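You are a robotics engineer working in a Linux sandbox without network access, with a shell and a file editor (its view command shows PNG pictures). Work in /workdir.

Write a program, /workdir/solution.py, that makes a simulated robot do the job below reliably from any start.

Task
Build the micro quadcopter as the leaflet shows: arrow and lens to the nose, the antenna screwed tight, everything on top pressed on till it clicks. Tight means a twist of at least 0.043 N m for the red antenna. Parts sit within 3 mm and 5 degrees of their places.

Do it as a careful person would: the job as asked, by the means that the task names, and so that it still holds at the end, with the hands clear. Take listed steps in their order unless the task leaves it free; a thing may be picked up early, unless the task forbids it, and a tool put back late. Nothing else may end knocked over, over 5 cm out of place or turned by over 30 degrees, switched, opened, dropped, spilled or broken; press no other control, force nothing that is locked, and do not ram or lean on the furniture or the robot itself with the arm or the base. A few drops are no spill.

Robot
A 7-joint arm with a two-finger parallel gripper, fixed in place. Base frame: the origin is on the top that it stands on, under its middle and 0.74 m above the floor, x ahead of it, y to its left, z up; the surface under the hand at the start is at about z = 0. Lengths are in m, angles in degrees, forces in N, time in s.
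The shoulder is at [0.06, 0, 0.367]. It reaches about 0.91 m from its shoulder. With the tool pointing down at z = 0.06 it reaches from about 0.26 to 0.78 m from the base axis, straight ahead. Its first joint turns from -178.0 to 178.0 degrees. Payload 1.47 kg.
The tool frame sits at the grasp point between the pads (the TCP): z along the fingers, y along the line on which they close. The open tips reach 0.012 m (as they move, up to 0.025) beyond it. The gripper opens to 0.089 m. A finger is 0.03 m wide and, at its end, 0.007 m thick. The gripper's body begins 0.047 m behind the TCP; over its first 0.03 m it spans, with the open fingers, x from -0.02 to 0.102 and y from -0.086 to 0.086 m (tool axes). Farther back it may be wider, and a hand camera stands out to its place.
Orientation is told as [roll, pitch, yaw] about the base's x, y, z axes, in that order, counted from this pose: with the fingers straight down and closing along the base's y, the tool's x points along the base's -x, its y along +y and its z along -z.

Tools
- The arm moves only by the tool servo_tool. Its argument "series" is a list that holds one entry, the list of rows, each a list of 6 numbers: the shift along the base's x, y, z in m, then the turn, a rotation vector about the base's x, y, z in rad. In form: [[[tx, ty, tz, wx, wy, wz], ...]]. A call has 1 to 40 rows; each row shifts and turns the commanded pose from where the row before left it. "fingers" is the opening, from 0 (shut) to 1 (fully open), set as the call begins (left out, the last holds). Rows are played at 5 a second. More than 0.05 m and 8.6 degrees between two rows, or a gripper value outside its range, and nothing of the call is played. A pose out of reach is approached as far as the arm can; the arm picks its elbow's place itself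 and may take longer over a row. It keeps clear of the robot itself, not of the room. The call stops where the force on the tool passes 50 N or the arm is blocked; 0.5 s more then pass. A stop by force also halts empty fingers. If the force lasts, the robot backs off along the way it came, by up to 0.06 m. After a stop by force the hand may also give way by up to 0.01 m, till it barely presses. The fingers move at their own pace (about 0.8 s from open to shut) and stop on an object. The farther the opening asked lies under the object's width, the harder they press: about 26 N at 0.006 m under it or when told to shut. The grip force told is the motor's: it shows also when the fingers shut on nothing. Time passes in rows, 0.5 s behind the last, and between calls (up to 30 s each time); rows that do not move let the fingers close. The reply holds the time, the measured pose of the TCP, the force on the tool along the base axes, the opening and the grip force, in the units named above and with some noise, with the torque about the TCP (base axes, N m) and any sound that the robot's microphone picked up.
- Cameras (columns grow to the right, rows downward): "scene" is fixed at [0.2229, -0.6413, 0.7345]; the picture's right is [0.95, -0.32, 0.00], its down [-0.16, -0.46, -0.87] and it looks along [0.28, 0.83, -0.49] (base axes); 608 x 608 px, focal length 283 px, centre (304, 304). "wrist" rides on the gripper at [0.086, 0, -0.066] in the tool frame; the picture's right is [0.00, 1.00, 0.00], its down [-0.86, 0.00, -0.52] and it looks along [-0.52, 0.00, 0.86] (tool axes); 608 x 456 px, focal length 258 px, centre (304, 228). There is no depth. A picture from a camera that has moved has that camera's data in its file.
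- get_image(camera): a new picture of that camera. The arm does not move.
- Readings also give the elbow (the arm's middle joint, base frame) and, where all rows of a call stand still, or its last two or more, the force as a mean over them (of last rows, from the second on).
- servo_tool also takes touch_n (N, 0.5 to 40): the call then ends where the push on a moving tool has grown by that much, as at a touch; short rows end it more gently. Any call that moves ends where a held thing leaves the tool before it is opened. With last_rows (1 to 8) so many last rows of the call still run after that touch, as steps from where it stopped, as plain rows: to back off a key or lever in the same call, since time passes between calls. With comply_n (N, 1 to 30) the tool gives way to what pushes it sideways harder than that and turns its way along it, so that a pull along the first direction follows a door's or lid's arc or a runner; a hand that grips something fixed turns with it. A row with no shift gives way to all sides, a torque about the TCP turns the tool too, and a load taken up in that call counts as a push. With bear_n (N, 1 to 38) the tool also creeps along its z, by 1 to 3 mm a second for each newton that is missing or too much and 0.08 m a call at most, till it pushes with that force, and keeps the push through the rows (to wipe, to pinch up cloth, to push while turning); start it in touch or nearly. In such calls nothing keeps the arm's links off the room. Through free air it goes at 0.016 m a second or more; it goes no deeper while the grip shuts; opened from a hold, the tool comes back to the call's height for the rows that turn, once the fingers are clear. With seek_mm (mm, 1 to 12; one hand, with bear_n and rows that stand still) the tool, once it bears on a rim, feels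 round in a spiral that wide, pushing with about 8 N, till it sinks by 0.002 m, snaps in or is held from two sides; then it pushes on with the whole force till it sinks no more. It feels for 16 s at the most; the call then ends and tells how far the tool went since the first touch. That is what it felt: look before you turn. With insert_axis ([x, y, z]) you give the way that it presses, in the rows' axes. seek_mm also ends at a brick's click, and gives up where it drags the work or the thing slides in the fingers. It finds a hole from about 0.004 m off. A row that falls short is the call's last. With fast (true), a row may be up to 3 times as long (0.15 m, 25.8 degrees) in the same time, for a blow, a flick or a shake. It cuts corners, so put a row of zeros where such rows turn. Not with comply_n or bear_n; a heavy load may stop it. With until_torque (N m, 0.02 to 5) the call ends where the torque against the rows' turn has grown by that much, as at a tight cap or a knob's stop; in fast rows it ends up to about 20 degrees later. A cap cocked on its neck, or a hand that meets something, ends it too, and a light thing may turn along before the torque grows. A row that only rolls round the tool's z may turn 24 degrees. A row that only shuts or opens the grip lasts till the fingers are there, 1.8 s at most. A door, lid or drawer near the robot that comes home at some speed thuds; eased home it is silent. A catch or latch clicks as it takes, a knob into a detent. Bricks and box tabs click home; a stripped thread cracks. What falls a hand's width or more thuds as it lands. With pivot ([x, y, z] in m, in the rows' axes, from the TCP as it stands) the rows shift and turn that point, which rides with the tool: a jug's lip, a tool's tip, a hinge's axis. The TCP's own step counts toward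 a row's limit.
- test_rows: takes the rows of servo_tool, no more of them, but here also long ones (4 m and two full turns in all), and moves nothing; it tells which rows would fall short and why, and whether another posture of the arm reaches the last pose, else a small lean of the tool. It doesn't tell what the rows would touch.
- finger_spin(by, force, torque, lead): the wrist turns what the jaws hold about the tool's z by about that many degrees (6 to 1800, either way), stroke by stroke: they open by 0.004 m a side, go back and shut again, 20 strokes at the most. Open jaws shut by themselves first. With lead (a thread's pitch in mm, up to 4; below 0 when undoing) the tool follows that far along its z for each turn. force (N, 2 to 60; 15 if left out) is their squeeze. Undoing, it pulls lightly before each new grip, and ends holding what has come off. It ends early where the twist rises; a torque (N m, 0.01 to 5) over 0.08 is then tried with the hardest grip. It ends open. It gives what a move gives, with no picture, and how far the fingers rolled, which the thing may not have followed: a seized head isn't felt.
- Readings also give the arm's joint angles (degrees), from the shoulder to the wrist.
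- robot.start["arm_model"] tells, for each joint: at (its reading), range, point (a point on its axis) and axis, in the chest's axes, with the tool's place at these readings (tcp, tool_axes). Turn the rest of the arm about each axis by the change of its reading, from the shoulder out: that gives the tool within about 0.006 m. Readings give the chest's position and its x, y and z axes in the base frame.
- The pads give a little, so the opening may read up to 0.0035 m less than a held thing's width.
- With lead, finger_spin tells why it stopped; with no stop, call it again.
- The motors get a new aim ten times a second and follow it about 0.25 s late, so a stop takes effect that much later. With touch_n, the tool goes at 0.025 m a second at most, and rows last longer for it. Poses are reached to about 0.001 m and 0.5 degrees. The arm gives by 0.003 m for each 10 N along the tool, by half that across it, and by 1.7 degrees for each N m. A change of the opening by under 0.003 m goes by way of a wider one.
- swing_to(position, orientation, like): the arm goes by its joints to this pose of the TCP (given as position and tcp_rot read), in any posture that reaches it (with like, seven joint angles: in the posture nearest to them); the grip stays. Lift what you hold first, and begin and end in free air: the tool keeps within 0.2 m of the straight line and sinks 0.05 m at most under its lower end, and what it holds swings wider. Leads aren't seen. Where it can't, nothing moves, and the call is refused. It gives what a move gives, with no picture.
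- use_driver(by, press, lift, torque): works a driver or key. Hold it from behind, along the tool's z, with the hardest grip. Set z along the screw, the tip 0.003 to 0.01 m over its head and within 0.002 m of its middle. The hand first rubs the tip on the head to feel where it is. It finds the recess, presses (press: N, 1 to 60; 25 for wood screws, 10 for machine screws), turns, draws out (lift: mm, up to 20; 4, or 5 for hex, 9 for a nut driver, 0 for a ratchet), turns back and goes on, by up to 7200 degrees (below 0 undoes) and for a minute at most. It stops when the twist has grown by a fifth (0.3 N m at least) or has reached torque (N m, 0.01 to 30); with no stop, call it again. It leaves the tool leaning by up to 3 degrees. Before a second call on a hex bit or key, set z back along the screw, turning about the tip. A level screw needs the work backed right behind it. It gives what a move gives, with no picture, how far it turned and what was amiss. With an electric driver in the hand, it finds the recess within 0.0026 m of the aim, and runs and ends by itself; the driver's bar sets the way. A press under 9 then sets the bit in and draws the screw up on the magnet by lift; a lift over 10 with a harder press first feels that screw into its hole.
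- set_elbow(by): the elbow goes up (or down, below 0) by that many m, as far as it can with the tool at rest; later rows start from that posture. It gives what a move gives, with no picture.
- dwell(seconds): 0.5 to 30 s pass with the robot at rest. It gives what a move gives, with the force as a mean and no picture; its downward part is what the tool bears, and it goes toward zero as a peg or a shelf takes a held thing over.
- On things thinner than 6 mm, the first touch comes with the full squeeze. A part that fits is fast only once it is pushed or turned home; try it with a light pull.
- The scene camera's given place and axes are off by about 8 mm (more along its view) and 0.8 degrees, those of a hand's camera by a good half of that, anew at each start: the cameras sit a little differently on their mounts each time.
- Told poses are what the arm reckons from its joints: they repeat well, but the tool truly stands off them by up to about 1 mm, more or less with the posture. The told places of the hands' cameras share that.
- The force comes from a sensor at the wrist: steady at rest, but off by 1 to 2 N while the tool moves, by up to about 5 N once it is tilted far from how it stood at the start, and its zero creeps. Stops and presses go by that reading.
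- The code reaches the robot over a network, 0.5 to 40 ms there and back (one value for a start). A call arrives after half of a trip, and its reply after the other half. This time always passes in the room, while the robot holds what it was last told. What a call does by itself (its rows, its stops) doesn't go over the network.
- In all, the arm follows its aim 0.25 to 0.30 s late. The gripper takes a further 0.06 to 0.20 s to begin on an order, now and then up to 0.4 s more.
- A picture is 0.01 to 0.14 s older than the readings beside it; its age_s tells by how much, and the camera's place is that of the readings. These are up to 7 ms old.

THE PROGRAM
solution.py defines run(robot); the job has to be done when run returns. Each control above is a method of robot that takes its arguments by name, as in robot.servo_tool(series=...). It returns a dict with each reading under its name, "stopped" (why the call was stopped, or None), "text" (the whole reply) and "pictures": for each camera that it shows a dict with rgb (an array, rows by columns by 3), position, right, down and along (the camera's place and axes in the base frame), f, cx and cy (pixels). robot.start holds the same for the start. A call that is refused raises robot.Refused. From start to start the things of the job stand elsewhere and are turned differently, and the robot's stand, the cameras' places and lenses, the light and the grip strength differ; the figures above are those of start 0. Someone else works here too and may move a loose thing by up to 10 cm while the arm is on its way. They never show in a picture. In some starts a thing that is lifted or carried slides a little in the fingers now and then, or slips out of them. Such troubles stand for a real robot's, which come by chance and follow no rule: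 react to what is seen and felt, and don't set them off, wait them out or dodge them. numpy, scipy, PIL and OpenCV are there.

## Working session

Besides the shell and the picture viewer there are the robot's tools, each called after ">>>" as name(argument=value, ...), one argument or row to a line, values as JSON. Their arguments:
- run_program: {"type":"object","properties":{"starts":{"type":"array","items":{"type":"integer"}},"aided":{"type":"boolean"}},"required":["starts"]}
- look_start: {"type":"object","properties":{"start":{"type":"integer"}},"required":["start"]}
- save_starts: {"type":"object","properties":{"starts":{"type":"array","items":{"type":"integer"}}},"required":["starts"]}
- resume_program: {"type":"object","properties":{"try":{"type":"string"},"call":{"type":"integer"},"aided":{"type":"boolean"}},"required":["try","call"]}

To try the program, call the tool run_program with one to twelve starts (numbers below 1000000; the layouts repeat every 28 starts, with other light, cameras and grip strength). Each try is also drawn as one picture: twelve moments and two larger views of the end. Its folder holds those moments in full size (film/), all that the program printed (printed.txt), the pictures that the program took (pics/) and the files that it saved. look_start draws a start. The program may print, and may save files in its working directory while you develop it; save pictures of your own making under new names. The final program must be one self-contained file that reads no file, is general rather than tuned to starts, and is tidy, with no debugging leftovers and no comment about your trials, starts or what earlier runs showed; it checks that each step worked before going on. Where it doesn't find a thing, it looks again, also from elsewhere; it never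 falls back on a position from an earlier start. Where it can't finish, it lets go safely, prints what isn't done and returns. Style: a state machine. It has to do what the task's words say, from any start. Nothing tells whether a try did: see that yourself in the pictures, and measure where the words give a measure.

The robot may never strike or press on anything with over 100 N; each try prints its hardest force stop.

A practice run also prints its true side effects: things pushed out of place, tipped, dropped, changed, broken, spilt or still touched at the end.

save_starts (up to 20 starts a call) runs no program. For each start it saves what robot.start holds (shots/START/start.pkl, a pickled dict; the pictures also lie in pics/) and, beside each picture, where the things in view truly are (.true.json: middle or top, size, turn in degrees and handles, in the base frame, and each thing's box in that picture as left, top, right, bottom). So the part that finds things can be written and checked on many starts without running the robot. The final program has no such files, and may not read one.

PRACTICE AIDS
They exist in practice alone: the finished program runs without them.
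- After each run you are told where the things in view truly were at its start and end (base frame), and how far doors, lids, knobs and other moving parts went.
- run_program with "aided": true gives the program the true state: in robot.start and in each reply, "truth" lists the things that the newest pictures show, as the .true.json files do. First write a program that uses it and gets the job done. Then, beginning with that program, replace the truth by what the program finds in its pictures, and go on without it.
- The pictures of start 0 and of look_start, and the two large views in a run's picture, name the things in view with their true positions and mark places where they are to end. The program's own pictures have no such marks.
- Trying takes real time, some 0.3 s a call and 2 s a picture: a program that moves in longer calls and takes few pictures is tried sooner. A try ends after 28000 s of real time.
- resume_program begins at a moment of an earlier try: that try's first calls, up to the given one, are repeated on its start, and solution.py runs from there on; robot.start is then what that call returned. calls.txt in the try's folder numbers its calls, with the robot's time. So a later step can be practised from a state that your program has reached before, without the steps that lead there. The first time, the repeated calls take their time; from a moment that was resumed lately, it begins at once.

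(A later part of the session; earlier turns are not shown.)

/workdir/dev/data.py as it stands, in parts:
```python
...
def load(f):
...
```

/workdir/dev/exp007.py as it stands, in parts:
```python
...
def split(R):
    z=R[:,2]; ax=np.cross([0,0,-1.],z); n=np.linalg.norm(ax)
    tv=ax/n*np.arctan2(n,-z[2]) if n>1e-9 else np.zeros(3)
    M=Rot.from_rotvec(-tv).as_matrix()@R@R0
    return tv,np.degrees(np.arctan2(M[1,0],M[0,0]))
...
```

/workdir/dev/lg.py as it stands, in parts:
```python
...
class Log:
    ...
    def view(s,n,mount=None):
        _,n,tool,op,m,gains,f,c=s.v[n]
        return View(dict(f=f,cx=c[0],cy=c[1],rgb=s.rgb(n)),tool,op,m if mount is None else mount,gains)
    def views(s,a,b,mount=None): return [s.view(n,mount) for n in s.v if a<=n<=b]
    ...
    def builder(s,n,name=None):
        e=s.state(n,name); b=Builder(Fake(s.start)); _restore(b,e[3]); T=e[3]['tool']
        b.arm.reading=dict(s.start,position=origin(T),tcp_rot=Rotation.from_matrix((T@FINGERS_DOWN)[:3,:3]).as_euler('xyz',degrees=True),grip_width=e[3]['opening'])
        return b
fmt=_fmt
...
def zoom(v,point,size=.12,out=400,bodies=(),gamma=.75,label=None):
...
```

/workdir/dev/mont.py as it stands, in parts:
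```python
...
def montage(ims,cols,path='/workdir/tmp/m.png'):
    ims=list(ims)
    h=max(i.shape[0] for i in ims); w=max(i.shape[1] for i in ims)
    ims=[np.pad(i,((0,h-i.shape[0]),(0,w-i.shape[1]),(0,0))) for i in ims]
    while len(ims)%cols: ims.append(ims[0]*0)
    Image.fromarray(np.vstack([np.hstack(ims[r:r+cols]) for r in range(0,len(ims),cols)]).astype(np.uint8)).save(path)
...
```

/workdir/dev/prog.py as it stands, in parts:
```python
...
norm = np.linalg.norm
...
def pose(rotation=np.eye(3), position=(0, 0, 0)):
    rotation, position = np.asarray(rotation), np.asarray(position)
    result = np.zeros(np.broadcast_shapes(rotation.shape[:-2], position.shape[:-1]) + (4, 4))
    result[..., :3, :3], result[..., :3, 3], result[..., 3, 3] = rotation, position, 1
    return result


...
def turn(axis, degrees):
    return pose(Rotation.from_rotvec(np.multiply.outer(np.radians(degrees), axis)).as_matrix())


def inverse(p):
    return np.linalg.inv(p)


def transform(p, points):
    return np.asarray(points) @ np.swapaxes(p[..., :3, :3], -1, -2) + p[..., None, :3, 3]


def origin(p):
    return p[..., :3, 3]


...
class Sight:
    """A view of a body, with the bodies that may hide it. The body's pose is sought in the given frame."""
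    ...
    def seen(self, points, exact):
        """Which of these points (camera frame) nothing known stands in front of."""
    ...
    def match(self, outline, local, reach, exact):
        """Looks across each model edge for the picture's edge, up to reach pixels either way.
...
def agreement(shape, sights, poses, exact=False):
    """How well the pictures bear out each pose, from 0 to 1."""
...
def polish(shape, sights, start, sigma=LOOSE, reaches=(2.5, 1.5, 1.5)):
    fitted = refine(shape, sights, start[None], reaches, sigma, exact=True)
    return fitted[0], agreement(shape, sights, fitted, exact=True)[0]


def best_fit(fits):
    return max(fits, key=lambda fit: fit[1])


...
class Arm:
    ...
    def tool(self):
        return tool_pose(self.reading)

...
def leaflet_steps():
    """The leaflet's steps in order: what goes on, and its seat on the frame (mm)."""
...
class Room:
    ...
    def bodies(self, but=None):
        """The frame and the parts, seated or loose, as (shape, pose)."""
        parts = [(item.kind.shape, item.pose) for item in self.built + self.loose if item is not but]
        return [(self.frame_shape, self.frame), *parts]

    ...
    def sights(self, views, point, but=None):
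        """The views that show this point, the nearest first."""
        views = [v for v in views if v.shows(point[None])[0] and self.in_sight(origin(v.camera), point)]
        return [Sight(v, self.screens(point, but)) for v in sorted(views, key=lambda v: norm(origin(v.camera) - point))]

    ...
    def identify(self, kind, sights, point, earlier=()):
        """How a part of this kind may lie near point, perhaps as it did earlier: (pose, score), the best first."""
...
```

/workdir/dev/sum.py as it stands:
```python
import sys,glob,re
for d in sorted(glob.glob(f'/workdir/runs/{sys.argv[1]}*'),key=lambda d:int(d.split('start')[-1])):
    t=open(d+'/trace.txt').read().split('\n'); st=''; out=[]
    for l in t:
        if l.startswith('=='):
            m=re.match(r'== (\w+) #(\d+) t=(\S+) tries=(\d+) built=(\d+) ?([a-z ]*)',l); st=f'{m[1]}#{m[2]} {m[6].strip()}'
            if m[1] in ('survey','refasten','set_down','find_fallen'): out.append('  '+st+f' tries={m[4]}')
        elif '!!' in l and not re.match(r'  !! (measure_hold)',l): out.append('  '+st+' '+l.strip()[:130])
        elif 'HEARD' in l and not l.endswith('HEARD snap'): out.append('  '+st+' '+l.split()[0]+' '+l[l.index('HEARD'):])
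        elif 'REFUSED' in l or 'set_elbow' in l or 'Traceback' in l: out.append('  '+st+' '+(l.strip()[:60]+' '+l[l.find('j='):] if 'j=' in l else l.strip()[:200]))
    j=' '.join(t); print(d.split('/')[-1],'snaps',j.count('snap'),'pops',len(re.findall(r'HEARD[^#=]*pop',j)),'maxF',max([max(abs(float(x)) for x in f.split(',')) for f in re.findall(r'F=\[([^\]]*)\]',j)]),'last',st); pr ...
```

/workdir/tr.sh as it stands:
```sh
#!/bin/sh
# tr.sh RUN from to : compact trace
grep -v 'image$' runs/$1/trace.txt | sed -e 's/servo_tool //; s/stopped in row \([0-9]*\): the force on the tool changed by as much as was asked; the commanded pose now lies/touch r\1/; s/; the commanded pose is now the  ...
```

```bash
cd /workdir && python dev/sum.py 055 | grep -v set_elbow | head -120; ls shots/0; python - <<'E'
import json,glob
for f in sorted(glob.glob('shots/0/**/*.true.json', recursive=True))[:1]:
    print(f); print(json.dumps(json.load(open(f)))[:4000])
E
```

```text
055_start124 snaps 11 pops 0 maxF 11.2 last finish#449 
  set_down#385 green propeller tries=0
055_start125 snaps 11 pops 0 maxF 9.9 last finish#444 
  set_down#169 antenna tries=0
055_start126 snaps 11 pops 0 maxF 11.7 last finish#483 
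  set_down#111 cover tries=0
  set_down#389 green propeller tries=0
055_start127 snaps 11 pops 0 maxF 12.9 last finish#440 
  inspect#222 duct !! inspect: the duct is not where it was seen
055_start128 snaps 11 pops 0 maxF 10.7 last finish#454 
  grip#132 battery !! grip: the fingers missed the battery
  inspect#142 battery !! inspect: the battery is not where it was seen
055_start129 snaps 11 pops 0 maxF 12.3 last finish#548 
  set_down#133 battery tries=0
  grip#252 duct !! grip: the duct has been moved
  inspect#317 duct !! inspect: the duct is not where it was seen
  set_down#467 orange propeller tries=0
  set_down#491 orange propeller tries=1
  set_down#513 orange propeller tries=2
055_start130 snaps 13 pops 2 maxF 11.8 last finish#546 
  set_down#44 green propeller tries=0
  seat#106 camera #118 HEARD pop
  refasten#120  tries=0
  set_down#150 cover tries=0
  press#208 battery #213 HEARD snap, pop
  refasten#215  tries=0
  grip#313 duct !! grip: no clear way
  grip#448 green propeller !! grip: the fingers missed the green propeller
  inspect#457 green propeller !! inspect: the green propeller is not where it was seen
055_start131 snaps 11 pops 0 maxF 10.9 last finish#440 
  set_down#112 cover tries=0
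055_start133 snaps 11 pops 0 maxF 10.7 last finish#487 
  set_down#84 camera tries=0
  set_down#106 camera tries=1
  set_down#374 orange propeller tries=0
055_start145 snaps 11 pops 0 maxF 12.4 last finish#484 
  seat#244 duct !! seat: the duct slipped out of the fingers
  find_fallen#246 duct tries=1
  set_down#451 orange propeller tries=0
055_start146 snaps 11 pops 0 maxF 10.4 last finish#489 
  grip#34 flight controller !! grip: the flight controller has been moved
  inspect#38 flight controller !! inspect: the flight controller is not where it was seen
  grip#149 battery !! grip: the battery slipped out of the fingers
  find_fallen#158 battery tries=1
  set_down#369 orange propeller tries=0
055_start147 snaps 11 pops 0 maxF 13.0 last finish#512 
  seat#44 flight controller !! seat: the flight controller slipped out of the fingers
  find_fallen#46 flight controller tries=1
  set_down#78 flight controller tries=1
  set_down#478 orange propeller tries=0
pics
start.pkl
shots/0/pics/000_scene.true.json
{"time_s": 0.0, "things": [{"name": "green flight controller", "centre": [0.553, 0.336, 0.025], "size": [0.033, 0.033, 0.013], "yaw": 11.0, "tilt": 0, "foot_top_z": [0.018, 0.032], "box": [298, 331, 308, 337]}, {"name": "blue camera", "centre": [0.252, 0.205, 0.028], "size": [0.019, 0.028, 0.019], "yaw": -8.0, "tilt": 0, "foot_top_z": [0.018, 0.037], "box": [235, 363, 240, 370]}, {"name": "yellow cover", "centre": [0.614, 0.215, 0.031], "size": [0.039, 0.063, 0.026], "yaw": -27.0, "tilt": 0, "foot_top_z": [0.018, 0.044], "box": [321, 338, 332, 352]}, {"name": "slim purple battery", "centre": [0.611, 0.116, 0.01], "size": [0.017, 0.058, 0.019], "yaw": 100.0, "tilt": 0, "foot_top_z": [0.0, 0.019], "box": [329, 359, 343, 370]}, {"name": "red antenna", "centre": [0.21, 0.232, 0.048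], "size": [0.018, 0.018, 0.059], "yaw": -66.0, "tilt": 0, "foot_top_z": [0.018, 0.077], "box": [221, 354, 227, 368]}, {"name": "white duct", "centre": [0.187, 0.154, 0.029], "size": [0.058, 0.057, 0.022], "yaw": 162.0, "tilt": 0, "foot_top_z": [0.018, 0.04], "box": [211, 373, 229, 389]}, {"name": "white duct", "centre": [0.115, 0.376, 0.029], "size": [0.058, 0.057, 0.022], "yaw": -124.0, "tilt": 0, "foot_top_z": [0.018, 0.04], "box": [190, 342, 206, 355]}, {"name": "white duct", "centre": [0.427, 0.156, 0.029], "size": [0.058, 0.057, 0.022], "yaw": -147.0, "tilt": 0, "foot_top_z": [0.018, 0.04], "box": [279, 358, 294, 372]}, {"name": "white duct", "centre": [0.478, 0.384, 0.029], "size": [0.058, 0.057, 0.022], "yaw": 168.0, "tilt": 0, "foot_top_z": [0.018, 0.04], "box": [277, 324, 290, 336]}, {"name": "orange propeller", "centre": [0.272, 0.107, 0.007], "size": [0.049, 0.012, 0.013], "yaw": -138.0, "tilt": 0, "foot_top_z": [0.0, 0.013], "box": [243, 385, 253, 394]}, {"name": "orange propeller", "centre": [0.717, 0.339, 0.007], "size": [0.049, 0.012, 0.013], "yaw": -179.0, "tilt": 0, "foot_top_z": [0.0, 0.013]}, {"name": "green propeller", "centre": [0.348, 0.107, 0.007], "size": [0.049, 0.012, 0.013], "yaw": -30.0, "tilt": 0, "foot_top_z": [0.0, 0.013], "box": [263, 381, 276, 386]}, {"name": "green propeller", "centre": [0.633, 0.389, 0.025], "size": [0.049, 0.012, 0.013], "yaw": 159.0, "tilt": 0, "foot_top_z": [0.018, 0.031]}, {"name": "grey wire reel", "centre": [-0.015, 0.649, 0.377], "size": [0.058, 0.058, 0.034], "yaw": 180.0, "tilt": 0, "foot_top_z": [0.36, 0.394], "box": [141, 243, 156, 255]}, {"name": "quadcopter leaflet", "centre": [0.403, 0.542, 0.133], "size": [0.42, 0.193, 0.265], "yaw": -2.0, "tilt": 0, "foot_top_z": [0.0, 0.265], "box": [206, 261, 307, 339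]}, {"name": "carbon frame", "centre": [0.375, 0.28, 0.042], "size": [0.121, 0.116, 0.032], "yaw": 0.0, "tilt": 0, "foot_top_z": [0.026, 0.058], "box": [249, 335, 283, 358]}]}
```

```bash
cd /workdir && export OMP_NUM_THREADS=1 OPENBLAS_NUM_THREADS=1 && cat > tmp/y1.py <<'E'
import sys; sys.path.insert(0,'/workdir/dev')
from lg import *
for d in sys.argv[1:]:
    L=Log(d)
    fin=L.builder(10**6)
    ducts=[i for i in fin.room.built if i.kind.name=='duct']
    # when each was checked
    print(d)
    for k,du in enumerate(ducts):
        n0=min(e[2] for e in L.states if e[3]['room'] and len(e[3]['room']['built'])>=6+k)
        row=[]
        for n in L.v:
            if n<n0-1: continue
            b=L.builder(max(n,n0)); it=b.room.built[5+k]
            v=L.view(n)
            if norm(origin(v.camera)-it.centre)>.22: continue
            s=[Sight(v,hiding=b.room.bodies(but=it))]
            if s[0].seen(transform(inverse(v.camera),it.cloud)[None],True).mean()<.5: continue
            best=best_fit(polish(it.kind.shape,s,it.pose@turn(Z,a),(.0005,.0005,.001,.01,.01,.2),(4,3,2,1.5)) for a in (-8,0,8))
            r=inverse(it.pose)@best[0]
            row.append(f"{n}:{np.degrees(np.arctan2(r[1,0],r[0,0])):.1f}({best[1]:.2f})")
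        print('  duct',k,n0,' '.join(row))
E
time python tmp/y1.py 055_start124 055_start125 055_start126
```

```text
055_start124
  duct 0 211 211:-0.6(0.77) 227:-2.6(0.79) 232:-1.4(0.81) 235:11.7(0.77) 243:0.4(0.77) 246:-1.0(0.82) 249:8.8(0.83) 252:-4.9(0.80) 255:-1.2(0.79) 259:-0.8(0.82) 265:-0.8(0.81) 268:0.0(0.82) 276:9.6(0.82) 325:-0.2(0.60) 334:-0.5(0.66) 340:-9.5(0.64) 352:4.6(0.71) 363:5.0(0.68) 425:-1.0(0.74) 428:-0.4(0.78) 432:-6.4(0.69) 437:-6.4(0.68)
  duct 1 243 243:0.5(0.71) 249:-0.2(0.81) 325:-0.3(0.78) 334:-0.6(0.76) 352:-3.5(0.57) 363:-0.7(0.64)
  duct 2 276 276:0.8(0.79) 301:-11.4(0.74) 307:9.0(0.77) 325:0.6(0.80) 334:0.4(0.80) 337:14.3(0.68) 340:0.0(0.81) 344:9.7(0.69) 349:10.3(0.71) 352:0.4(0.77) 363:0.0(0.83) 389:1.1(0.69) 397:-1.3(0.77) 413:-5.2(0.62) 422:-7.1(0.66) 428:-0.3(0.78) 440:-0.0(0.76) 449:-7.2(0.78)
  duct 3 307 307:-0.2(0.76) 325:-5.5(0.77) 334:-5.3(0.76) 344:-1.8(0.56) 349:-2.4(0.54) 352:-5.2(0.80) 363:-5.5(0.78) 389:-6.5(0.76) 397:-5.2(0.79) 413:-4.0(0.79) 422:-5.9(0.78) 440:-4.8(0.67) 449:-4.1(0.66)
055_start125
  duct 0 242 242:-0.2(0.72) 267:-1.5(0.85) 275:-0.7(0.85) 293:-6.0(0.74) 353:-11.0(0.68) 363:1.0(0.67) 382:9.1(0.68) 392:1.1(0.69)
  duct 1 275 275:-0.1(0.81) 326:4.3(0.88) 334:7.3(0.78) 353:-0.3(0.88) 363:-1.4(0.83) 382:-0.8(0.62) 392:-0.6(0.67)
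  duct 2 300 300:-0.4(0.74) 326:-3.0(0.63) 334:5.5(0.82) 382:0.2(0.76) 392:-0.5(0.80) 398:-0.8(0.85) 410:-0.5(0.68) 419:-3.7(0.66) 437:0.2(0.80) 444:-7.8(0.79)
  duct 3 334 334:1.7(0.83) 369:4.0(0.77) 374:13.3(0.85) 379:13.5(0.85) 382:0.7(0.85) 392:0.8(0.84) 410:1.7(0.77) 419:1.0(0.77) 437:0.6(0.65) 444:0.3(0.66)
055_start126
  duct 0 249 249:0.0(0.73) 252:0.2(0.83) 255:0.9(0.86) 261:-0.2(0.87) 273:9.6(0.82) 280:2.8(0.83) 304:-0.6(0.67) 312:0.1(0.82) 364:0.1(0.61) 373:0.3(0.68) 376:-0.2(0.71) 379:-14.9(0.77) 383:-0.6(0.74) 389:-0.5(0.76) 415:10.0(0.69) 418:2.7(0.69) 428:0.6(0.72)
  duct 1 280 280:0.3(0.76) 346:10.4(0.78) 364:-0.0(0.81) 373:0.2(0.81) 376:-0.2(0.87) 399:9.9(0.75) 415:0.2(0.59) 418:-9.8(0.58) 428:1.2(0.63)
  duct 2 312 312:-0.0(0.81) 337:0.0(0.84) 346:-8.9(0.85) 373:0.7(0.80) 376:-0.0(0.77) 383:0.4(0.82) 389:-0.0(0.82) 447:9.1(0.63) 456:-0.1(0.66) 474:9.4(0.74) 483:13.0(0.76)
  duct 3 346 346:-4.8(0.76) 373:-4.7(0.81) 415:-4.9(0.80) 418:-5.2(0.82) 428:-5.5(0.83) 447:-5.5(0.78) 456:-5.2(0.80) 466:-6.4(0.82) 471:-1.0(0.84) 474:-3.9(0.65) 483:-4.5(0.68)
real	0m45.878s
user	0m44.682s
sys	0m0.381s
```

```bash
cd /workdir && export OMP_NUM_THREADS=1 OPENBLAS_NUM_THREADS=1 && grep -n "duct\|hold moved\|confirm\|grip_for" runs/055_start124/trace.txt | sed -n 1,200p | grep -A12 "inspect.*duct" | cut -c1-170 | head -70; cat dev/mont.py; ls tmp/*.png | head -40
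```

```text
227:== inspect #186 t=356.0 tries=0 built=5 duct (185.7,305.4,18.0) tilt 0.0 yaw 0.3 score 0.76
232:== grip #192 t=364.2 tries=0 built=5 duct (185.8,305.7,18.7) tilt 0.3 yaw 0.2 score 0.69
233:  grip_for 1.0s direct=True w=58.0 open=74.0 lean=10 slant=10 heading=-22 at=[ 1.6  1.6 29. ]
237:  confirm True (185.6,305.4,18.0) tilt 0.0 yaw 0.4
242:  hold moved 0.45 turned 0.2 score 0.80 part (186.0,304.6,58.9) tilt 0.3 yaw 0.2
243:== seat #201 t=377.0 tries=0 built=5 duct (185.6,305.4,18.0) tilt 0.0 yaw 0.4 score 0.69
246:  hold moved 0.07 turned 0.2 score 0.81 part (375.5,238.8,70.0) tilt 0.1 yaw 0.4
255:== check #210 t=390.5 tries=0 built=5 duct (375.7,237.8,37.9) tilt 0.1 yaw -0.1 score 0.69
259:== inspect #211 t=390.5 tries=0 built=6 duct (308.1,339.3,18.0) tilt 0.0 yaw 64.3 score 0.76
268:== grip #223 t=409.6 tries=0 built=6 duct (308.0,339.3,18.7) tilt 0.2 yaw 64.0 score 0.76
269:  grip_for 0.5s direct=True w=58.0 open=74.0 lean=0 slant=0 heading=-5 at=[ 0.  -0.  29.2]
273:  confirm True (308.0,339.3,18.8) tilt 0.2 yaw 64.0
278:  hold moved 0.72 turned 0.2 score 0.79 part (308.0,338.8,59.0) tilt 0.4 yaw 63.8
279:== seat #232 t=421.9 tries=0 built=6 duct (308.0,339.3,18.8) tilt 0.2 yaw 64.0 score 0.76
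282:  hold moved 0.21 turned 0.4 score 0.71 part (376.4,321.7,69.8) tilt 0.1 yaw -0.4
292:== check #242 t=435.7 tries=0 built=6 duct (376.2,321.6,38.1) tilt 0.1 yaw -0.4 score 0.76
296:== inspect #243 t=435.7 tries=0 built=7 duct (285.3,205.3,18.0) tilt 0.0 yaw 1.6 score 0.71
305:== grip #255 t=454.4 tries=0 built=7 duct (285.9,205.3,18.0) tilt 0.0 yaw -0.4 score 0.77
306:  grip_for 0.6s direct=True w=58.0 open=74.0 lean=10 slant=10 heading=2 at=[ 1.6  1.6 29. ]
310:  confirm True (285.9,205.1,18.0) tilt 0.0 yaw -0.2
316:  hold moved 0.86 turned 0.5 score 0.81 part (285.3,204.2,58.1) tilt 0.5 yaw 0.1
317:== seat #265 t=468.2 tries=0 built=7 duct (285.9,205.1,18.0) tilt 0.0 yaw -0.2 score 0.77
320:  hold moved 0.33 turned 0.6 score 0.77 part (476.2,236.1,69.8) tilt 0.6 yaw 120.0
330:== check #275 t=485.0 tries=0 built=7 duct (475.9,237.2,37.8) tilt 0.1 yaw 120.0 score 0.77
334:== inspect #276 t=485.0 tries=0 built=8 duct (252.3,90.3,0.0) tilt 0.0 yaw -9.8 score 0.52
343:== grip #288 t=508.5 tries=0 built=8 duct (252.7,91.1,0.0) tilt 0.0 yaw -10.0 score 0.64
344:  grip_for 0.6s direct=True w=58.0 open=65.0 lean=20 slant=20 heading=-5 at=[ 3.9  2.3 28.4]
348:  confirm True (252.6,91.1,0.0) tilt 0.0 yaw -10.1
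354:  hold moved 0.52 turned 1.0 score 0.58 part (251.5,91.1,40.6) tilt 0.3 yaw -8.7
355:== seat #298 t=524.6 tries=0 built=8 duct (252.6,91.1,0.0) tilt 0.0 yaw -10.1 score 0.64
358:  hold moved 0.42 turned 4.8 score 0.78 part (476.7,322.6,70.8) tilt 0.4 yaw 4.5
366:== check #306 t=537.5 tries=0 built=8 duct (476.3,321.8,38.2) tilt 0.2 yaw -0.1 score 0.64
376:  grip_for 0.4s direct=True w=11.4 open=27.4 lean=0 slant=0 heading=-50 at=[-0.   0.  28.4]
380:  confirm True (692.1,183.0,18.1) tilt 0.0 yaw 145.9
385:  hold moved 0.86 turned 0.6 score 0.45 part (691.6,182.6,58.7) tilt 0.4 yaw 145.4
389:  hold moved 0.19 turned 0.5 score 0.55 part (375.3,238.4,69.8) tilt 0.6 yaw 179.9
410:  grip_for 0.3s direct=True w=11.4 open=27.4 lean=0 slant=0 heading=-10 at=[ 0.   0.  28.4]
import numpy as np, cv2
from PIL import Image
def montage(ims,cols,path='/workdir/tmp/m.png'):
    ims=list(ims)
    h=max(i.shape[0] for i in ims); w=max(i.shape[1] for i in ims)
    ims=[np.pad(i,((0,h-i.shape[0]),(0,w-i.shape[1]),(0,0))) for i in ims]
    while len(ims)%cols: ims.append(ims[0]*0)
    Image.fromarray(np.vstack([np.hstack(ims[r:r+cols]) for r in range(0,len(ims),cols)]).astype(np.uint8)).save(path)
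def proj(pic,X):
    d=np.asarray(X)-pic['position']; z=d@pic['along']
    return np.stack([pic['cx']+pic['f']*(d@pic['right'])/z,pic['cy']+pic['f']*(d@pic['down'])/z],-1)
def crop(im,uv,w,out=450,flip=False,gamma=1):
    s=out/w; M=np.array([[s,0,out/2-s*uv[0]],[0,s,out/2-s*uv[1]]])
    r=cv2.warpAffine(np.ascontiguousarray(im),M,(out,out),flags=cv2.INTER_CUBIC)
    if gamma!=1: r=(255*(r/255.)**gamma).astype(np.uint8)
    return r[::-1,::-1] if flip else r
def ortho(pic,c,size,out=900,yaw=0,gamma=0.6,step=0.01):
    g=(np.arange(out)-out/2)*size/out; X,Y=np.meshgrid(g,-g); a=np.radians(yaw)
    P=np.stack([c[0]+X*np.cos(a)-Y*np.sin(a),c[1]+X*np.sin(a)+Y*np.cos(a),X*0+c[2]],-1)
    uv=(proj(pic,P)-0.5).astype(np.float32)
    im=cv2.remap(np.ascontiguousarray(pic['rgb']),uv[...,0],uv[...,1],cv2.INTER_CUBIC)
    im=(255*(im/255.)**gamma).astype(np.uint8)
    n=int(size/2/step)
    for i in range(-n,n+1):
        for j in range(-n,n+1):
            cv2.drawMarker(im,(int(out/2+i*step/size*out),int(out/2+j*step/size*out)),(0,255,255) if i and j else (255,0,255),cv2.MARKER_CROSS,7)
    return im
tmp/m.png
tmp/m1.png
tmp/m2.png
tmp/p_antenna.png
tmp/p_battery.png
tmp/p_camera.png
tmp/p_controller.png
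tmp/p_cover.png
tmp/p_duct.png
tmp/p_frame.png
tmp/p_propeller.png
```

```bash
cd /workdir && cat > tmp/y2.py <<'E'
import re,glob,json,numpy as np
rows=[]
for d in sorted(glob.glob('runs/0[345]*')):
    if d.split('/')[1][:3] not in ('031','035','042','050','055'): continue
    s=int(d.split('start')[-1]); T={}
    for f in glob.glob(f'shots/{s%28}/pics/*.true.json'):
        for t in json.load(open(f))['things']:
            if t['name']=='white duct': T[tuple(t['centre'][:2])]=t['yaw']
    cur=None
    for l in open(d+'/trace.txt'):
        if l.startswith('=='):
            st=l.split()[1]; duct=' duct ' in l
            if st=='grip' and duct: cur=dict(d=d,n=l.split()[2],holds=[])
            if st=='check' and duct and cur: rows.append(cur); cur=None
        elif cur and duct:
            m=re.match(r'  confirm True \((.*?),(.*?),(.*?)\) tilt (\S+) yaw (\S+)',l)
            if m:
                x,y,z,t,a=map(float,m.groups()); k=min(T,key=lambda c:np.hypot(c[0]-x/1e3,c[1]-y/1e3))
                cur['err']=(a-T[k]+60)%120-60 if np.hypot(k[0]-x/1e3,k[1]-y/1e3)<.004 and t<3 else np.nan
            m=re.match(r'  hold moved (\S+) turned (\S+)',l)
            if m: cur['holds'].append(float(m[2]))
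e=np.array([r.get('err',np.nan) for r in rows]); print(len(e),np.nanpercentile(abs(e),[50,75,90,95,99,100]))
h=np.array([max(r['holds']) for r in rows if r['holds']]); print(np.percentile(h,[50,75,90,95,99,100]))
for r in rows:
    if abs(r.get('err',0))>2.5 or max(r['holds'],default=0)>2.5: print(r)
E
python tmp/y2.py
```

```text
240 [ 0.3    0.5    0.8    1.     1.436 18.6  ]
[0.9   1.4   2.6   3.515 5.144 6.3  ]
{'d': 'runs/031_start76', 'n': '#337', 'holds': [2.9, 0.9], 'err': -0.19999999999998863}
{'d': 'runs/031_start77', 'n': '#364', 'holds': [1.0, 4.7], 'err': 0.19999999999998863}
{'d': 'runs/031_start78', 'n': '#245', 'holds': [3.0, 0.9], 'err': -0.5}
{'d': 'runs/031_start79', 'n': '#244', 'holds': [0.7, 4.9], 'err': 0.6000000000000014}
{'d': 'runs/031_start84', 'n': '#442', 'holds': [0.7, 4.5], 'err': 1.1999999999999886}
{'d': 'runs/031_start88', 'n': '#393', 'holds': [4.7, 0.6], 'err': nan}
{'d': 'runs/031_start93', 'n': '#307', 'holds': [2.8, 2.6], 'err': 0.20000000000000284}
{'d': 'runs/035_start85', 'n': '#213', 'holds': [2.7, 0.2], 'err': 1.4000000000000057}
{'d': 'runs/035_start86', 'n': '#300', 'holds': [3.5, 2.9], 'err': -0.29999999999999716}
{'d': 'runs/035_start89', 'n': '#256', 'holds': [0.5, 4.6], 'err': -0.10000000000000142}
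{'d': 'runs/035_start90', 'n': '#316', 'holds': [4.0, 5.3], 'err': 0.8000000000000114}
{'d': 'runs/035_start91', 'n': '#385', 'holds': [0.2, 5.3], 'err': 0.0}
{'d': 'runs/035_start95', 'n': '#254', 'holds': [2.8, 4.8], 'err': nan}
{'d': 'runs/042_start102', 'n': '#341', 'holds': [2.6, 0.5], 'err': 0.7000000000000028}
{'d': 'runs/042_start104', 'n': '#294', 'holds': [1.0, 2.6], 'err': -0.5999999999999943}
{'d': 'runs/042_start106', 'n': '#288', 'holds': [3.0, 3.8], 'err': -0.09999999999999432}
{'d': 'runs/042_start108', 'n': '#363', 'holds': [1.1, 0.4], 'err': 18.599999999999994}
{'d': 'runs/042_start109', 'n': '#348', 'holds': [2.6, 1.1], 'err': -0.09999999999999432}
{'d': 'runs/042_start109', 'n': '#381', 'holds': [1.4, 3.5], 'err': 0.5}
{'d': 'runs/042_start109', 'n': '#452', 'holds': [0.8, 3.0], 'err': 0.30000000000001137}
{'d': 'runs/050_start111', 'n': '#323', 'holds': [1.2, 4.2], 'err': -0.30000000000001137}
{'d': 'runs/050_start114', 'n': '#273', 'holds': [1.2, 6.3, 0.4], 'err': 0.8999999999999986}
{'d': 'runs/055_start124', 'n': '#288', 'holds': [1.0, 4.8], 'err': -0.09999999999999432}
{'d': 'runs/055_start126', 'n': '#324', 'holds': [0.4, 3.5], 'err': 0.5999999999999943}
{'d': 'runs/055_start130', 'n': '#327', 'holds': [3.4, 0.7], 'err': 0.0}
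{'d': 'runs/055_start146', 'n': '#302', 'holds': [2.4, 3.5], 'err': 0.5}
```

View /workdir/tmp/p_duct.png

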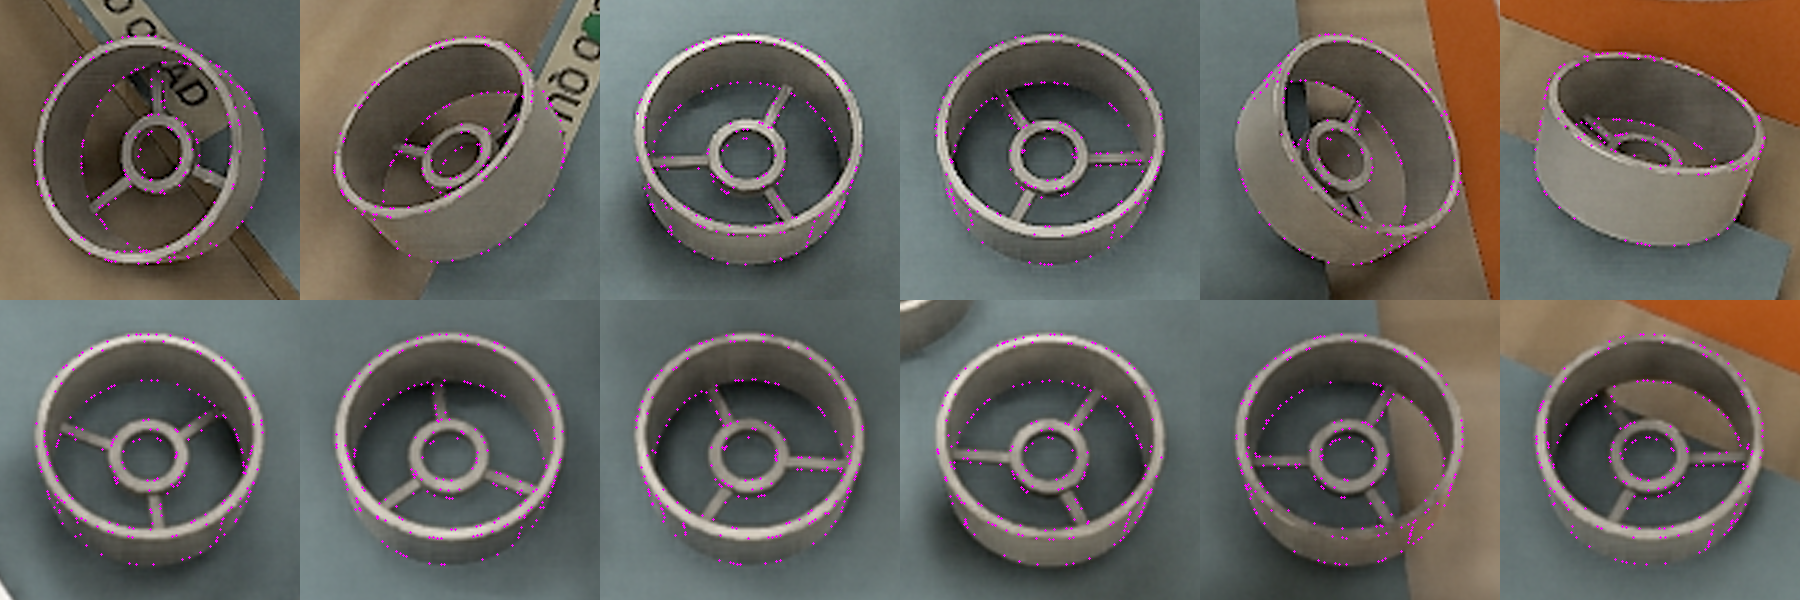

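```bash
cd /workdir && export OMP_NUM_THREADS=1 OPENBLAS_NUM_THREADS=1 && cat > tmp/y3.py <<'E'
import sys; sys.path.insert(0,'/workdir/dev')
from lg import *
ims=[]
shape=leaflet_steps()[5].kind.shape
for d,n0 in [('055_start124',288),('055_start126',324),('050_start114',273),('050_start111',323),('055_start146',302),('042_start106',288)]:
    L=Log(d)
    H=[e for e in L.e if e[0]=='hold' and e[1]>n0 and e[2]=='duct'][:2]
    v=L.view(H[1][1])
    for h in H:
        T=v.tool@h[3]
        im=zoom(v,origin(T)+.005*Z,size=.075,out=400,bodies=[(shape,T)],label=f'{d[4:]} view {H[1][1]} hold {h[1]}')
        ims.append(im)
montage(ims,4)
E
python tmp/y3.py
```

```text
(no output)
```

View /workdir/tmp/m.png

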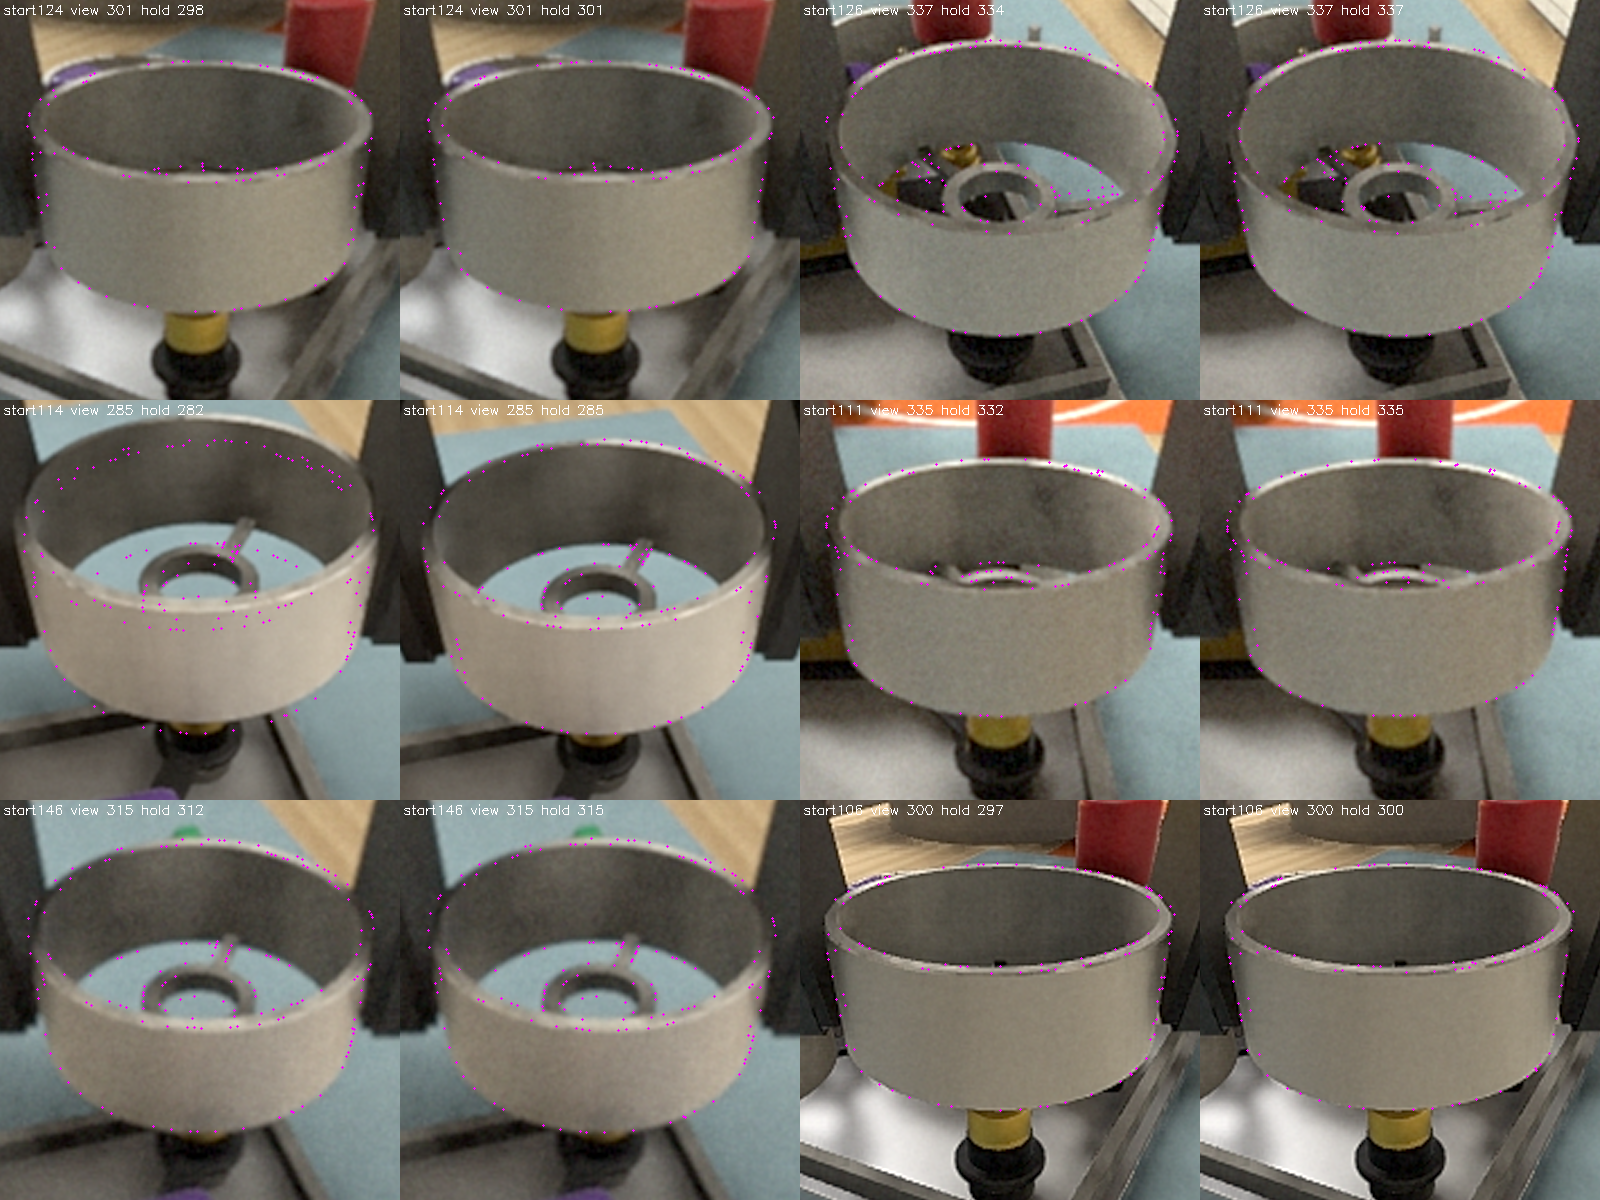

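```bash
cd /workdir && export OMP_NUM_THREADS=1 OPENBLAS_NUM_THREADS=1 && cat dev/ed.py && ./tr.sh 042_start108 335 385 170 | grep -v servo_tool | head -50
```

```text
def sub(f,a,b):
    f='/workdir/src/'+f if '/' not in f else f
    s=open(f).read(); assert s.count(a)==1,(f,a,s.count(a)); open(f,'w').write(s.replace(a,b))
def between(f,a,b,new):
    f='/workdir/src/'+f
    s=open(f).read(); i=s.index(a); j=s.index(b,i+1) if b else len(s); open(f,'w').write(s[:i]+new+s[j:])
  #336 t=597.0 8 {touch_n: 4} p=[0.2004,0.2913,0.0468] rot=[0.0,-10.2,-104.5] F=[0.3,-0.6,0.5] w=0.074 g=0.0 j=[53,20,10,149,-15,22,2]
  #337 t=598.7 1 {fingers: 0.0} p=[0.2006,0.2911,0.0464] rot=[0.0,-10.2,-104.1] F=[0.4,-0.7,0.6] w=0.0581 g=23.7 j=[53,20,10,149,-16,22,1]
  #338 t=600.3 5 p=[0.2005,0.2912,0.0869] rot=[0.0,-10.2,-104.1] F=[0.2,-0.6,0.5] w=0.0581 g=23.9 j=[50,12,14,150,-10,29,-3]
  hold moved 0.86 turned 1.1 score 0.83 part (200.1,289.1,59.3) tilt 0.2 yaw 29.7
== seat #339 t=600.3 tries=2 built=6 duct (200.4,288.7,18.0) tilt 0.0 yaw 30.7 score 0.73
  #341 t=605.5 21 p=[0.3218,0.2721,0.097] rot=[0.0,-10.2,-13.7] F=[0.2,-0.7,0.7] w=0.0581 g=23.6 j=[34,12,11,149,-41,17,-83]
  hold moved 0.15 turned 0.9 score 0.78 part (323.8,271.7,69.4) tilt 0.4 yaw 121.0
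  frame (374.9,229.8,26.0) tilt 0.0 yaw 0.1
  #343 t=607.0 3 {touch_n: 3} p=[0.322,0.2732,0.0876] rot=[0.4,-9.9,-14.3] F=[0.3,-0.5,0.8] w=0.0581 g=23.9 j=[34,15,9,149,-44,15,-80]
  #344 t=607.8 1 {touch_n: 3} p=[0.3221,0.2717,0.0875] rot=[0.6,-10.4,-14.8] F=[0.3,-0.5,0.5] w=0.0581 g=23.7 j=[35,14,8,149,-45,15,-78]
  #345 t=612.4 20 {touch_n: 3} p=[0.3224,0.2722,0.0674] rot=[0.6,-10.4,-14.8] F=[0.5,-0.6,0.8] w=0.0581 g=24.2 j=[38,19,5,147,-52,12,-72]
  #346 t=613.1 1 p=[0.3223,0.2721,0.0666] rot=[0.6,-10.4,-14.8] F=[0.4,-1.0,1.7] w=0.0581 g=23.7 j=[38,19,4,147,-52,12,-72]
  #347 t=613.9 1 p=[0.3223,0.2721,0.0667] rot=[0.6,-10.4,-14.8] F=[0.7,-0.5,1.3] w=0.0581 g=23.2 j=[38,19,4,147,-52,12,-72]
  #348 t=614.7 1 p=[0.3223,0.2723,0.0655] rot=[0.3,-10.4,-14.6] F=[1.4,-0.5,1.3] w=0.0581 g=23.5 j=[38,19,5,147,-52,13,-72] HEARD snap
  pressed clicked=True height 0.9
  #349 t=616.2 1 {fingers: 0.731} p=[0.3219,0.2721,0.0651] rot=[0.2,-10.4,-14.6] F=[0.4,-0.6,0.5] w=0.0648 g=0.0 j=[38,20,5,147,-52,13,-72]
  #350 t=617.8 4 p=[0.3211,0.2714,0.1045] rot=[0.2,-10.4,-14.6] F=[0.6,-0.6,0.4] w=0.0648 g=0.0 j=[33,11,12,150,-39,18,-84]
== check #350 t=617.8 tries=2 built=6 duct (324.4,272.0,37.9) tilt 0.1 yaw 120.2 score 0.73
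  on_seat True clicked=True score 0.80 off (0.1,0.3,0.4) tilt 0.2 yaw -0.3
== choose #351 t=617.8 tries=0 built=7 
== inspect #351 t=617.8 tries=0 built=7 duct (420.7,336.6,18.0) tilt 0.0 yaw 23.5 score 0.71
  #353 t=622.9 21 {fingers: 1.0} p=[0.4238,0.3362,0.1082] rot=[0.0,0.0,-150.0] F=[0.4,-0.6,0.6] w=0.0888 g=0.0 j=[44,26,-2,123,1,31,12]
  #356 t=629.5 29 {fingers: 1.0} p=[0.4207,0.3411,0.1082] rot=[-0.1,0.0,-30.1] F=[0.6,-0.8,0.6] w=0.0888 g=0.2 j=[28,27,15,122,-13,32,-97]
  #359 t=638.3 35 {fingers: 1.0} p=[0.4181,0.3347,0.1082] rot=[0.2,0.0,89.9] F=[0.2,-0.4,0.9] w=0.0888 g=0.0 j=[61,27,-17,123,15,32,123]
  #362 t=642.5 10 {fingers: 1.0} p=[0.4207,0.3338,0.1086] rot=[0.1,0.0,150.0] F=[0.2,-0.6,0.5] w=0.0888 g=0.1 j=[49,26,-6,124,5,31,70]
== grip #363 t=642.5 tries=0 built=7 duct (421.0,336.7,18.0) tilt 0.0 yaw 23.4 score 0.72
  grip_for 0.5s direct=True w=58.0 open=74.0 lean=10 slant=10 heading=56 at=[-0.6 -2.2 29. ]
  #364 t=646.1 1 {fingers: 0.832} p=[0.4207,0.3338,0.1085] rot=[0.1,0.0,149.9] F=[0.4,-0.6,0.7] w=0.074 g=0.1 j=[49,26,-6,124,5,31,70]
  #366 t=650.7 20 p=[0.4204,0.334,0.0871] rot=[0.0,9.9,-81.3] F=[0.6,-0.8,1.0] w=0.074 g=0.1 j=[15,30,24,128,-9,20,-55]
  confirm True (421.0,336.6,18.0) tilt 0.0 yaw 23.6
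  #369 t=653.5 9 {touch_n: 4} p=[0.4203,0.3342,0.0476] rot=[-0.1,9.9,-81.4] F=[0.3,-0.7,1.1] w=0.074 g=0.1 j=[18,36,21,127,-12,15,-53]
  #370 t=655.3 1 {fingers: 0.0} p=[0.4207,0.3337,0.0479] rot=[0.0,9.9,-81.4] F=[0.3,-0.6,0.8] w=0.0567 g=24.0 j=[18,36,21,127,-12,15,-53]
  #371 t=656.6 4 p=[0.4212,0.3333,0.0872] rot=[0.0,9.9,-81.4] F=[0.5,-0.6,0.3] w=0.0567 g=23.9 j=[14,30,25,128,-9,20,-54]
  hold moved 1.04 turned 1.1 score 0.75 part (420.8,336.1,58.3) tilt 0.4 yaw 22.6
== seat #372 t=656.6 tries=0 built=7 duct (421.0,336.6,18.0) tilt 0.0 yaw 23.6 score 0.72
  #374 t=662.5 23 p=[0.4231,0.1902,0.0991] rot=[0.0,9.5,135.9] F=[0.3,-0.5,0.4] w=0.0567 g=23.8 j=[55,17,-24,144,-7,18,83]
  hold moved 0.27 turned 0.4 score 0.71 part (425.1,188.2,70.4) tilt 0.4 yaw -120.2
  frame (374.9,229.8,26.0) tilt 0.0 yaw 0.1
  #376 t=664.0 3 {touch_n: 3} p=[0.4231,0.1906,0.089] rot=[0.5,9.2,136.5] F=[0.5,-0.7,0.7] w=0.0567 g=24.0 j=[54,19,-22,143,-6,17,82]
  #377 t=668.8 21 {touch_n: 3} p=[0.4227,0.1904,0.068] rot=[0.4,9.2,136.5] F=[0.3,-0.6,0.9] w=0.0567 g=23.4 j=[53,23,-21,142,-4,14,81]
  #378 t=669.6 1 p=[0.4227,0.1904,0.0675] rot=[0.4,9.2,136.5] F=[0.1,-1.0,2.2] w=0.0567 g=23.5 j=[52,23,-21,142,-4,14,81]
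  #379 t=670.4 1 p=[0.423,0.1903,0.0669] rot=[0.4,9.3,136.4] F=[0.2,-0.8,1.4] w=0.0567 g=24.0 j=[53,24,-21,142,-4,14,81] HEARD snap
  pressed clicked=True height 1.2
  #380 t=671.9 1 {fingers: 0.731} p=[0.4231,0.1904,0.0669] rot=[0.4,9.3,136.4] F=[0.1,-0.7,0.5] w=0.0648 g=0.1 j=[53,24,-21,142,-4,14,81]
  #381 t=673.3 4 p=[0.4229,0.1912,0.1064] rot=[0.3,9.4,136.4] F=[0.0,-0.4,0.7] w=0.0648 g=0.1 j=[56,16,-24,143,-8,20,83]
== check #381 t=673.3 tries=0 built=7 duct (424.8,188.3,38.2) tilt 0.0 yaw -119.7 score 0.72
  on_seat True clicked=True score 0.74 off (0.0,-0.2,1.3) tilt 0.4 yaw 0.3
== choose #382 t=673.3 tries=0 built=8 
== inspect #382 t=673.3 tries=0 built=8 duct (385.4,111.6,18.0) tilt 0.0 yaw 80.9 score 0.68
  #384 t=676.1 10 {fingers: 1.0} p=[0.3867,0.109,0.1087] rot=[0.0,0.2,165.2] F=[0.0,-0.5,0.6] w=0.0888 g=0.0 j=[36,6,-16,155,5,19,30]
```

```bash
cd /workdir && export OMP_NUM_THREADS=1 OPENBLAS_NUM_THREADS=1 && cat > tmp/y4.py <<'E'
import sys; sys.path.insert(0,'/workdir/dev')
from lg import *
L=Log('042_start108'); b=L.builder(363,'grip'); it=b.item
ims=[zoom(v,it.centre,size=.09,out=400,bodies=[(it.kind.shape,it.pose)]) for v in L.views(352,368)]
montage(ims,3)
V=L.views(352,363)
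s=b.room.sights(V,it.centre,it)
for a in range(-60,61,5):
    print(a, agreement(it.kind.shape,s,(it.pose@turn(Z,a))[None],True).round(3), end='; ')
for k in (2,3,4):
    print(); print([(fmt(p),round(float(sc),3)) for p,sc in b.room.identify(it.kind,b.room.sights(V[:k],it.centre,it),it.centre,[it.pose])])
E
python tmp/y4.py
```

```text
-60 [0.72]; -55 [0.72]; -50 [0.73]; -45 [0.72]; -40 [0.73]; -35 [0.73]; -30 [0.73]; -25 [0.72]; -20 [0.73]; -15 [0.74]; -10 [0.73]; -5 [0.74]; 0 [0.77]; 5 [0.74]; 10 [0.74]; 15 [0.73]; 20 [0.73]; 25 [0.72]; 30 [0.73]; 35 [0.72]; 40 [0.72]; 45 [0.72]; 50 [0.71]; 55 [0.71]; 60 [0.72]; 
[('(421.2,336.5,18.0) tilt 0.0 yaw 23.8', 0.742), ('(421.2,336.5,18.0) tilt 0.0 yaw 23.8', 0.742), ('(421.1,336.5,18.0) tilt 0.0 yaw -153.0', 0.701), ('(421.2,336.6,18.0) tilt 0.0 yaw 0.5', 0.701), ('(421.1,336.5,18.0) tilt 0.0 yaw 124.7', 0.695), ('(421.1,336.5,18.0) tilt 0.0 yaw 63.7', 0.69)]

[('(421.0,336.6,18.0) tilt 0.0 yaw 23.6', 0.714), ('(421.0,336.6,18.0) tilt 0.0 yaw 23.6', 0.714), ('(421.0,336.7,18.0) tilt 0.0 yaw 5.1', 0.688), ('(420.9,336.6,18.0) tilt 0.0 yaw 119.6', 0.671), ('(421.0,336.6,18.0) tilt 0.0 yaw 103.9', 0.668), ('(421.0,336.6,18.0) tilt 0.0 yaw -157.8', 0.668)]

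[('(421.0,336.7,18.0) tilt 0.0 yaw 23.4', 0.724), ('(421.0,336.7,18.0) tilt 0.0 yaw 23.4', 0.724), ('(421.0,336.7,18.0) tilt 0.0 yaw 5.3', 0.688), ('(421.0,336.7,18.0) tilt 0.0 yaw 62.4', 0.679), ('(421.0,336.7,18.0) tilt 0.0 yaw -158.3', 0.675), ('(420.9,336.7,18.0) tilt 0.0 yaw 118.4', 0.672)]
```

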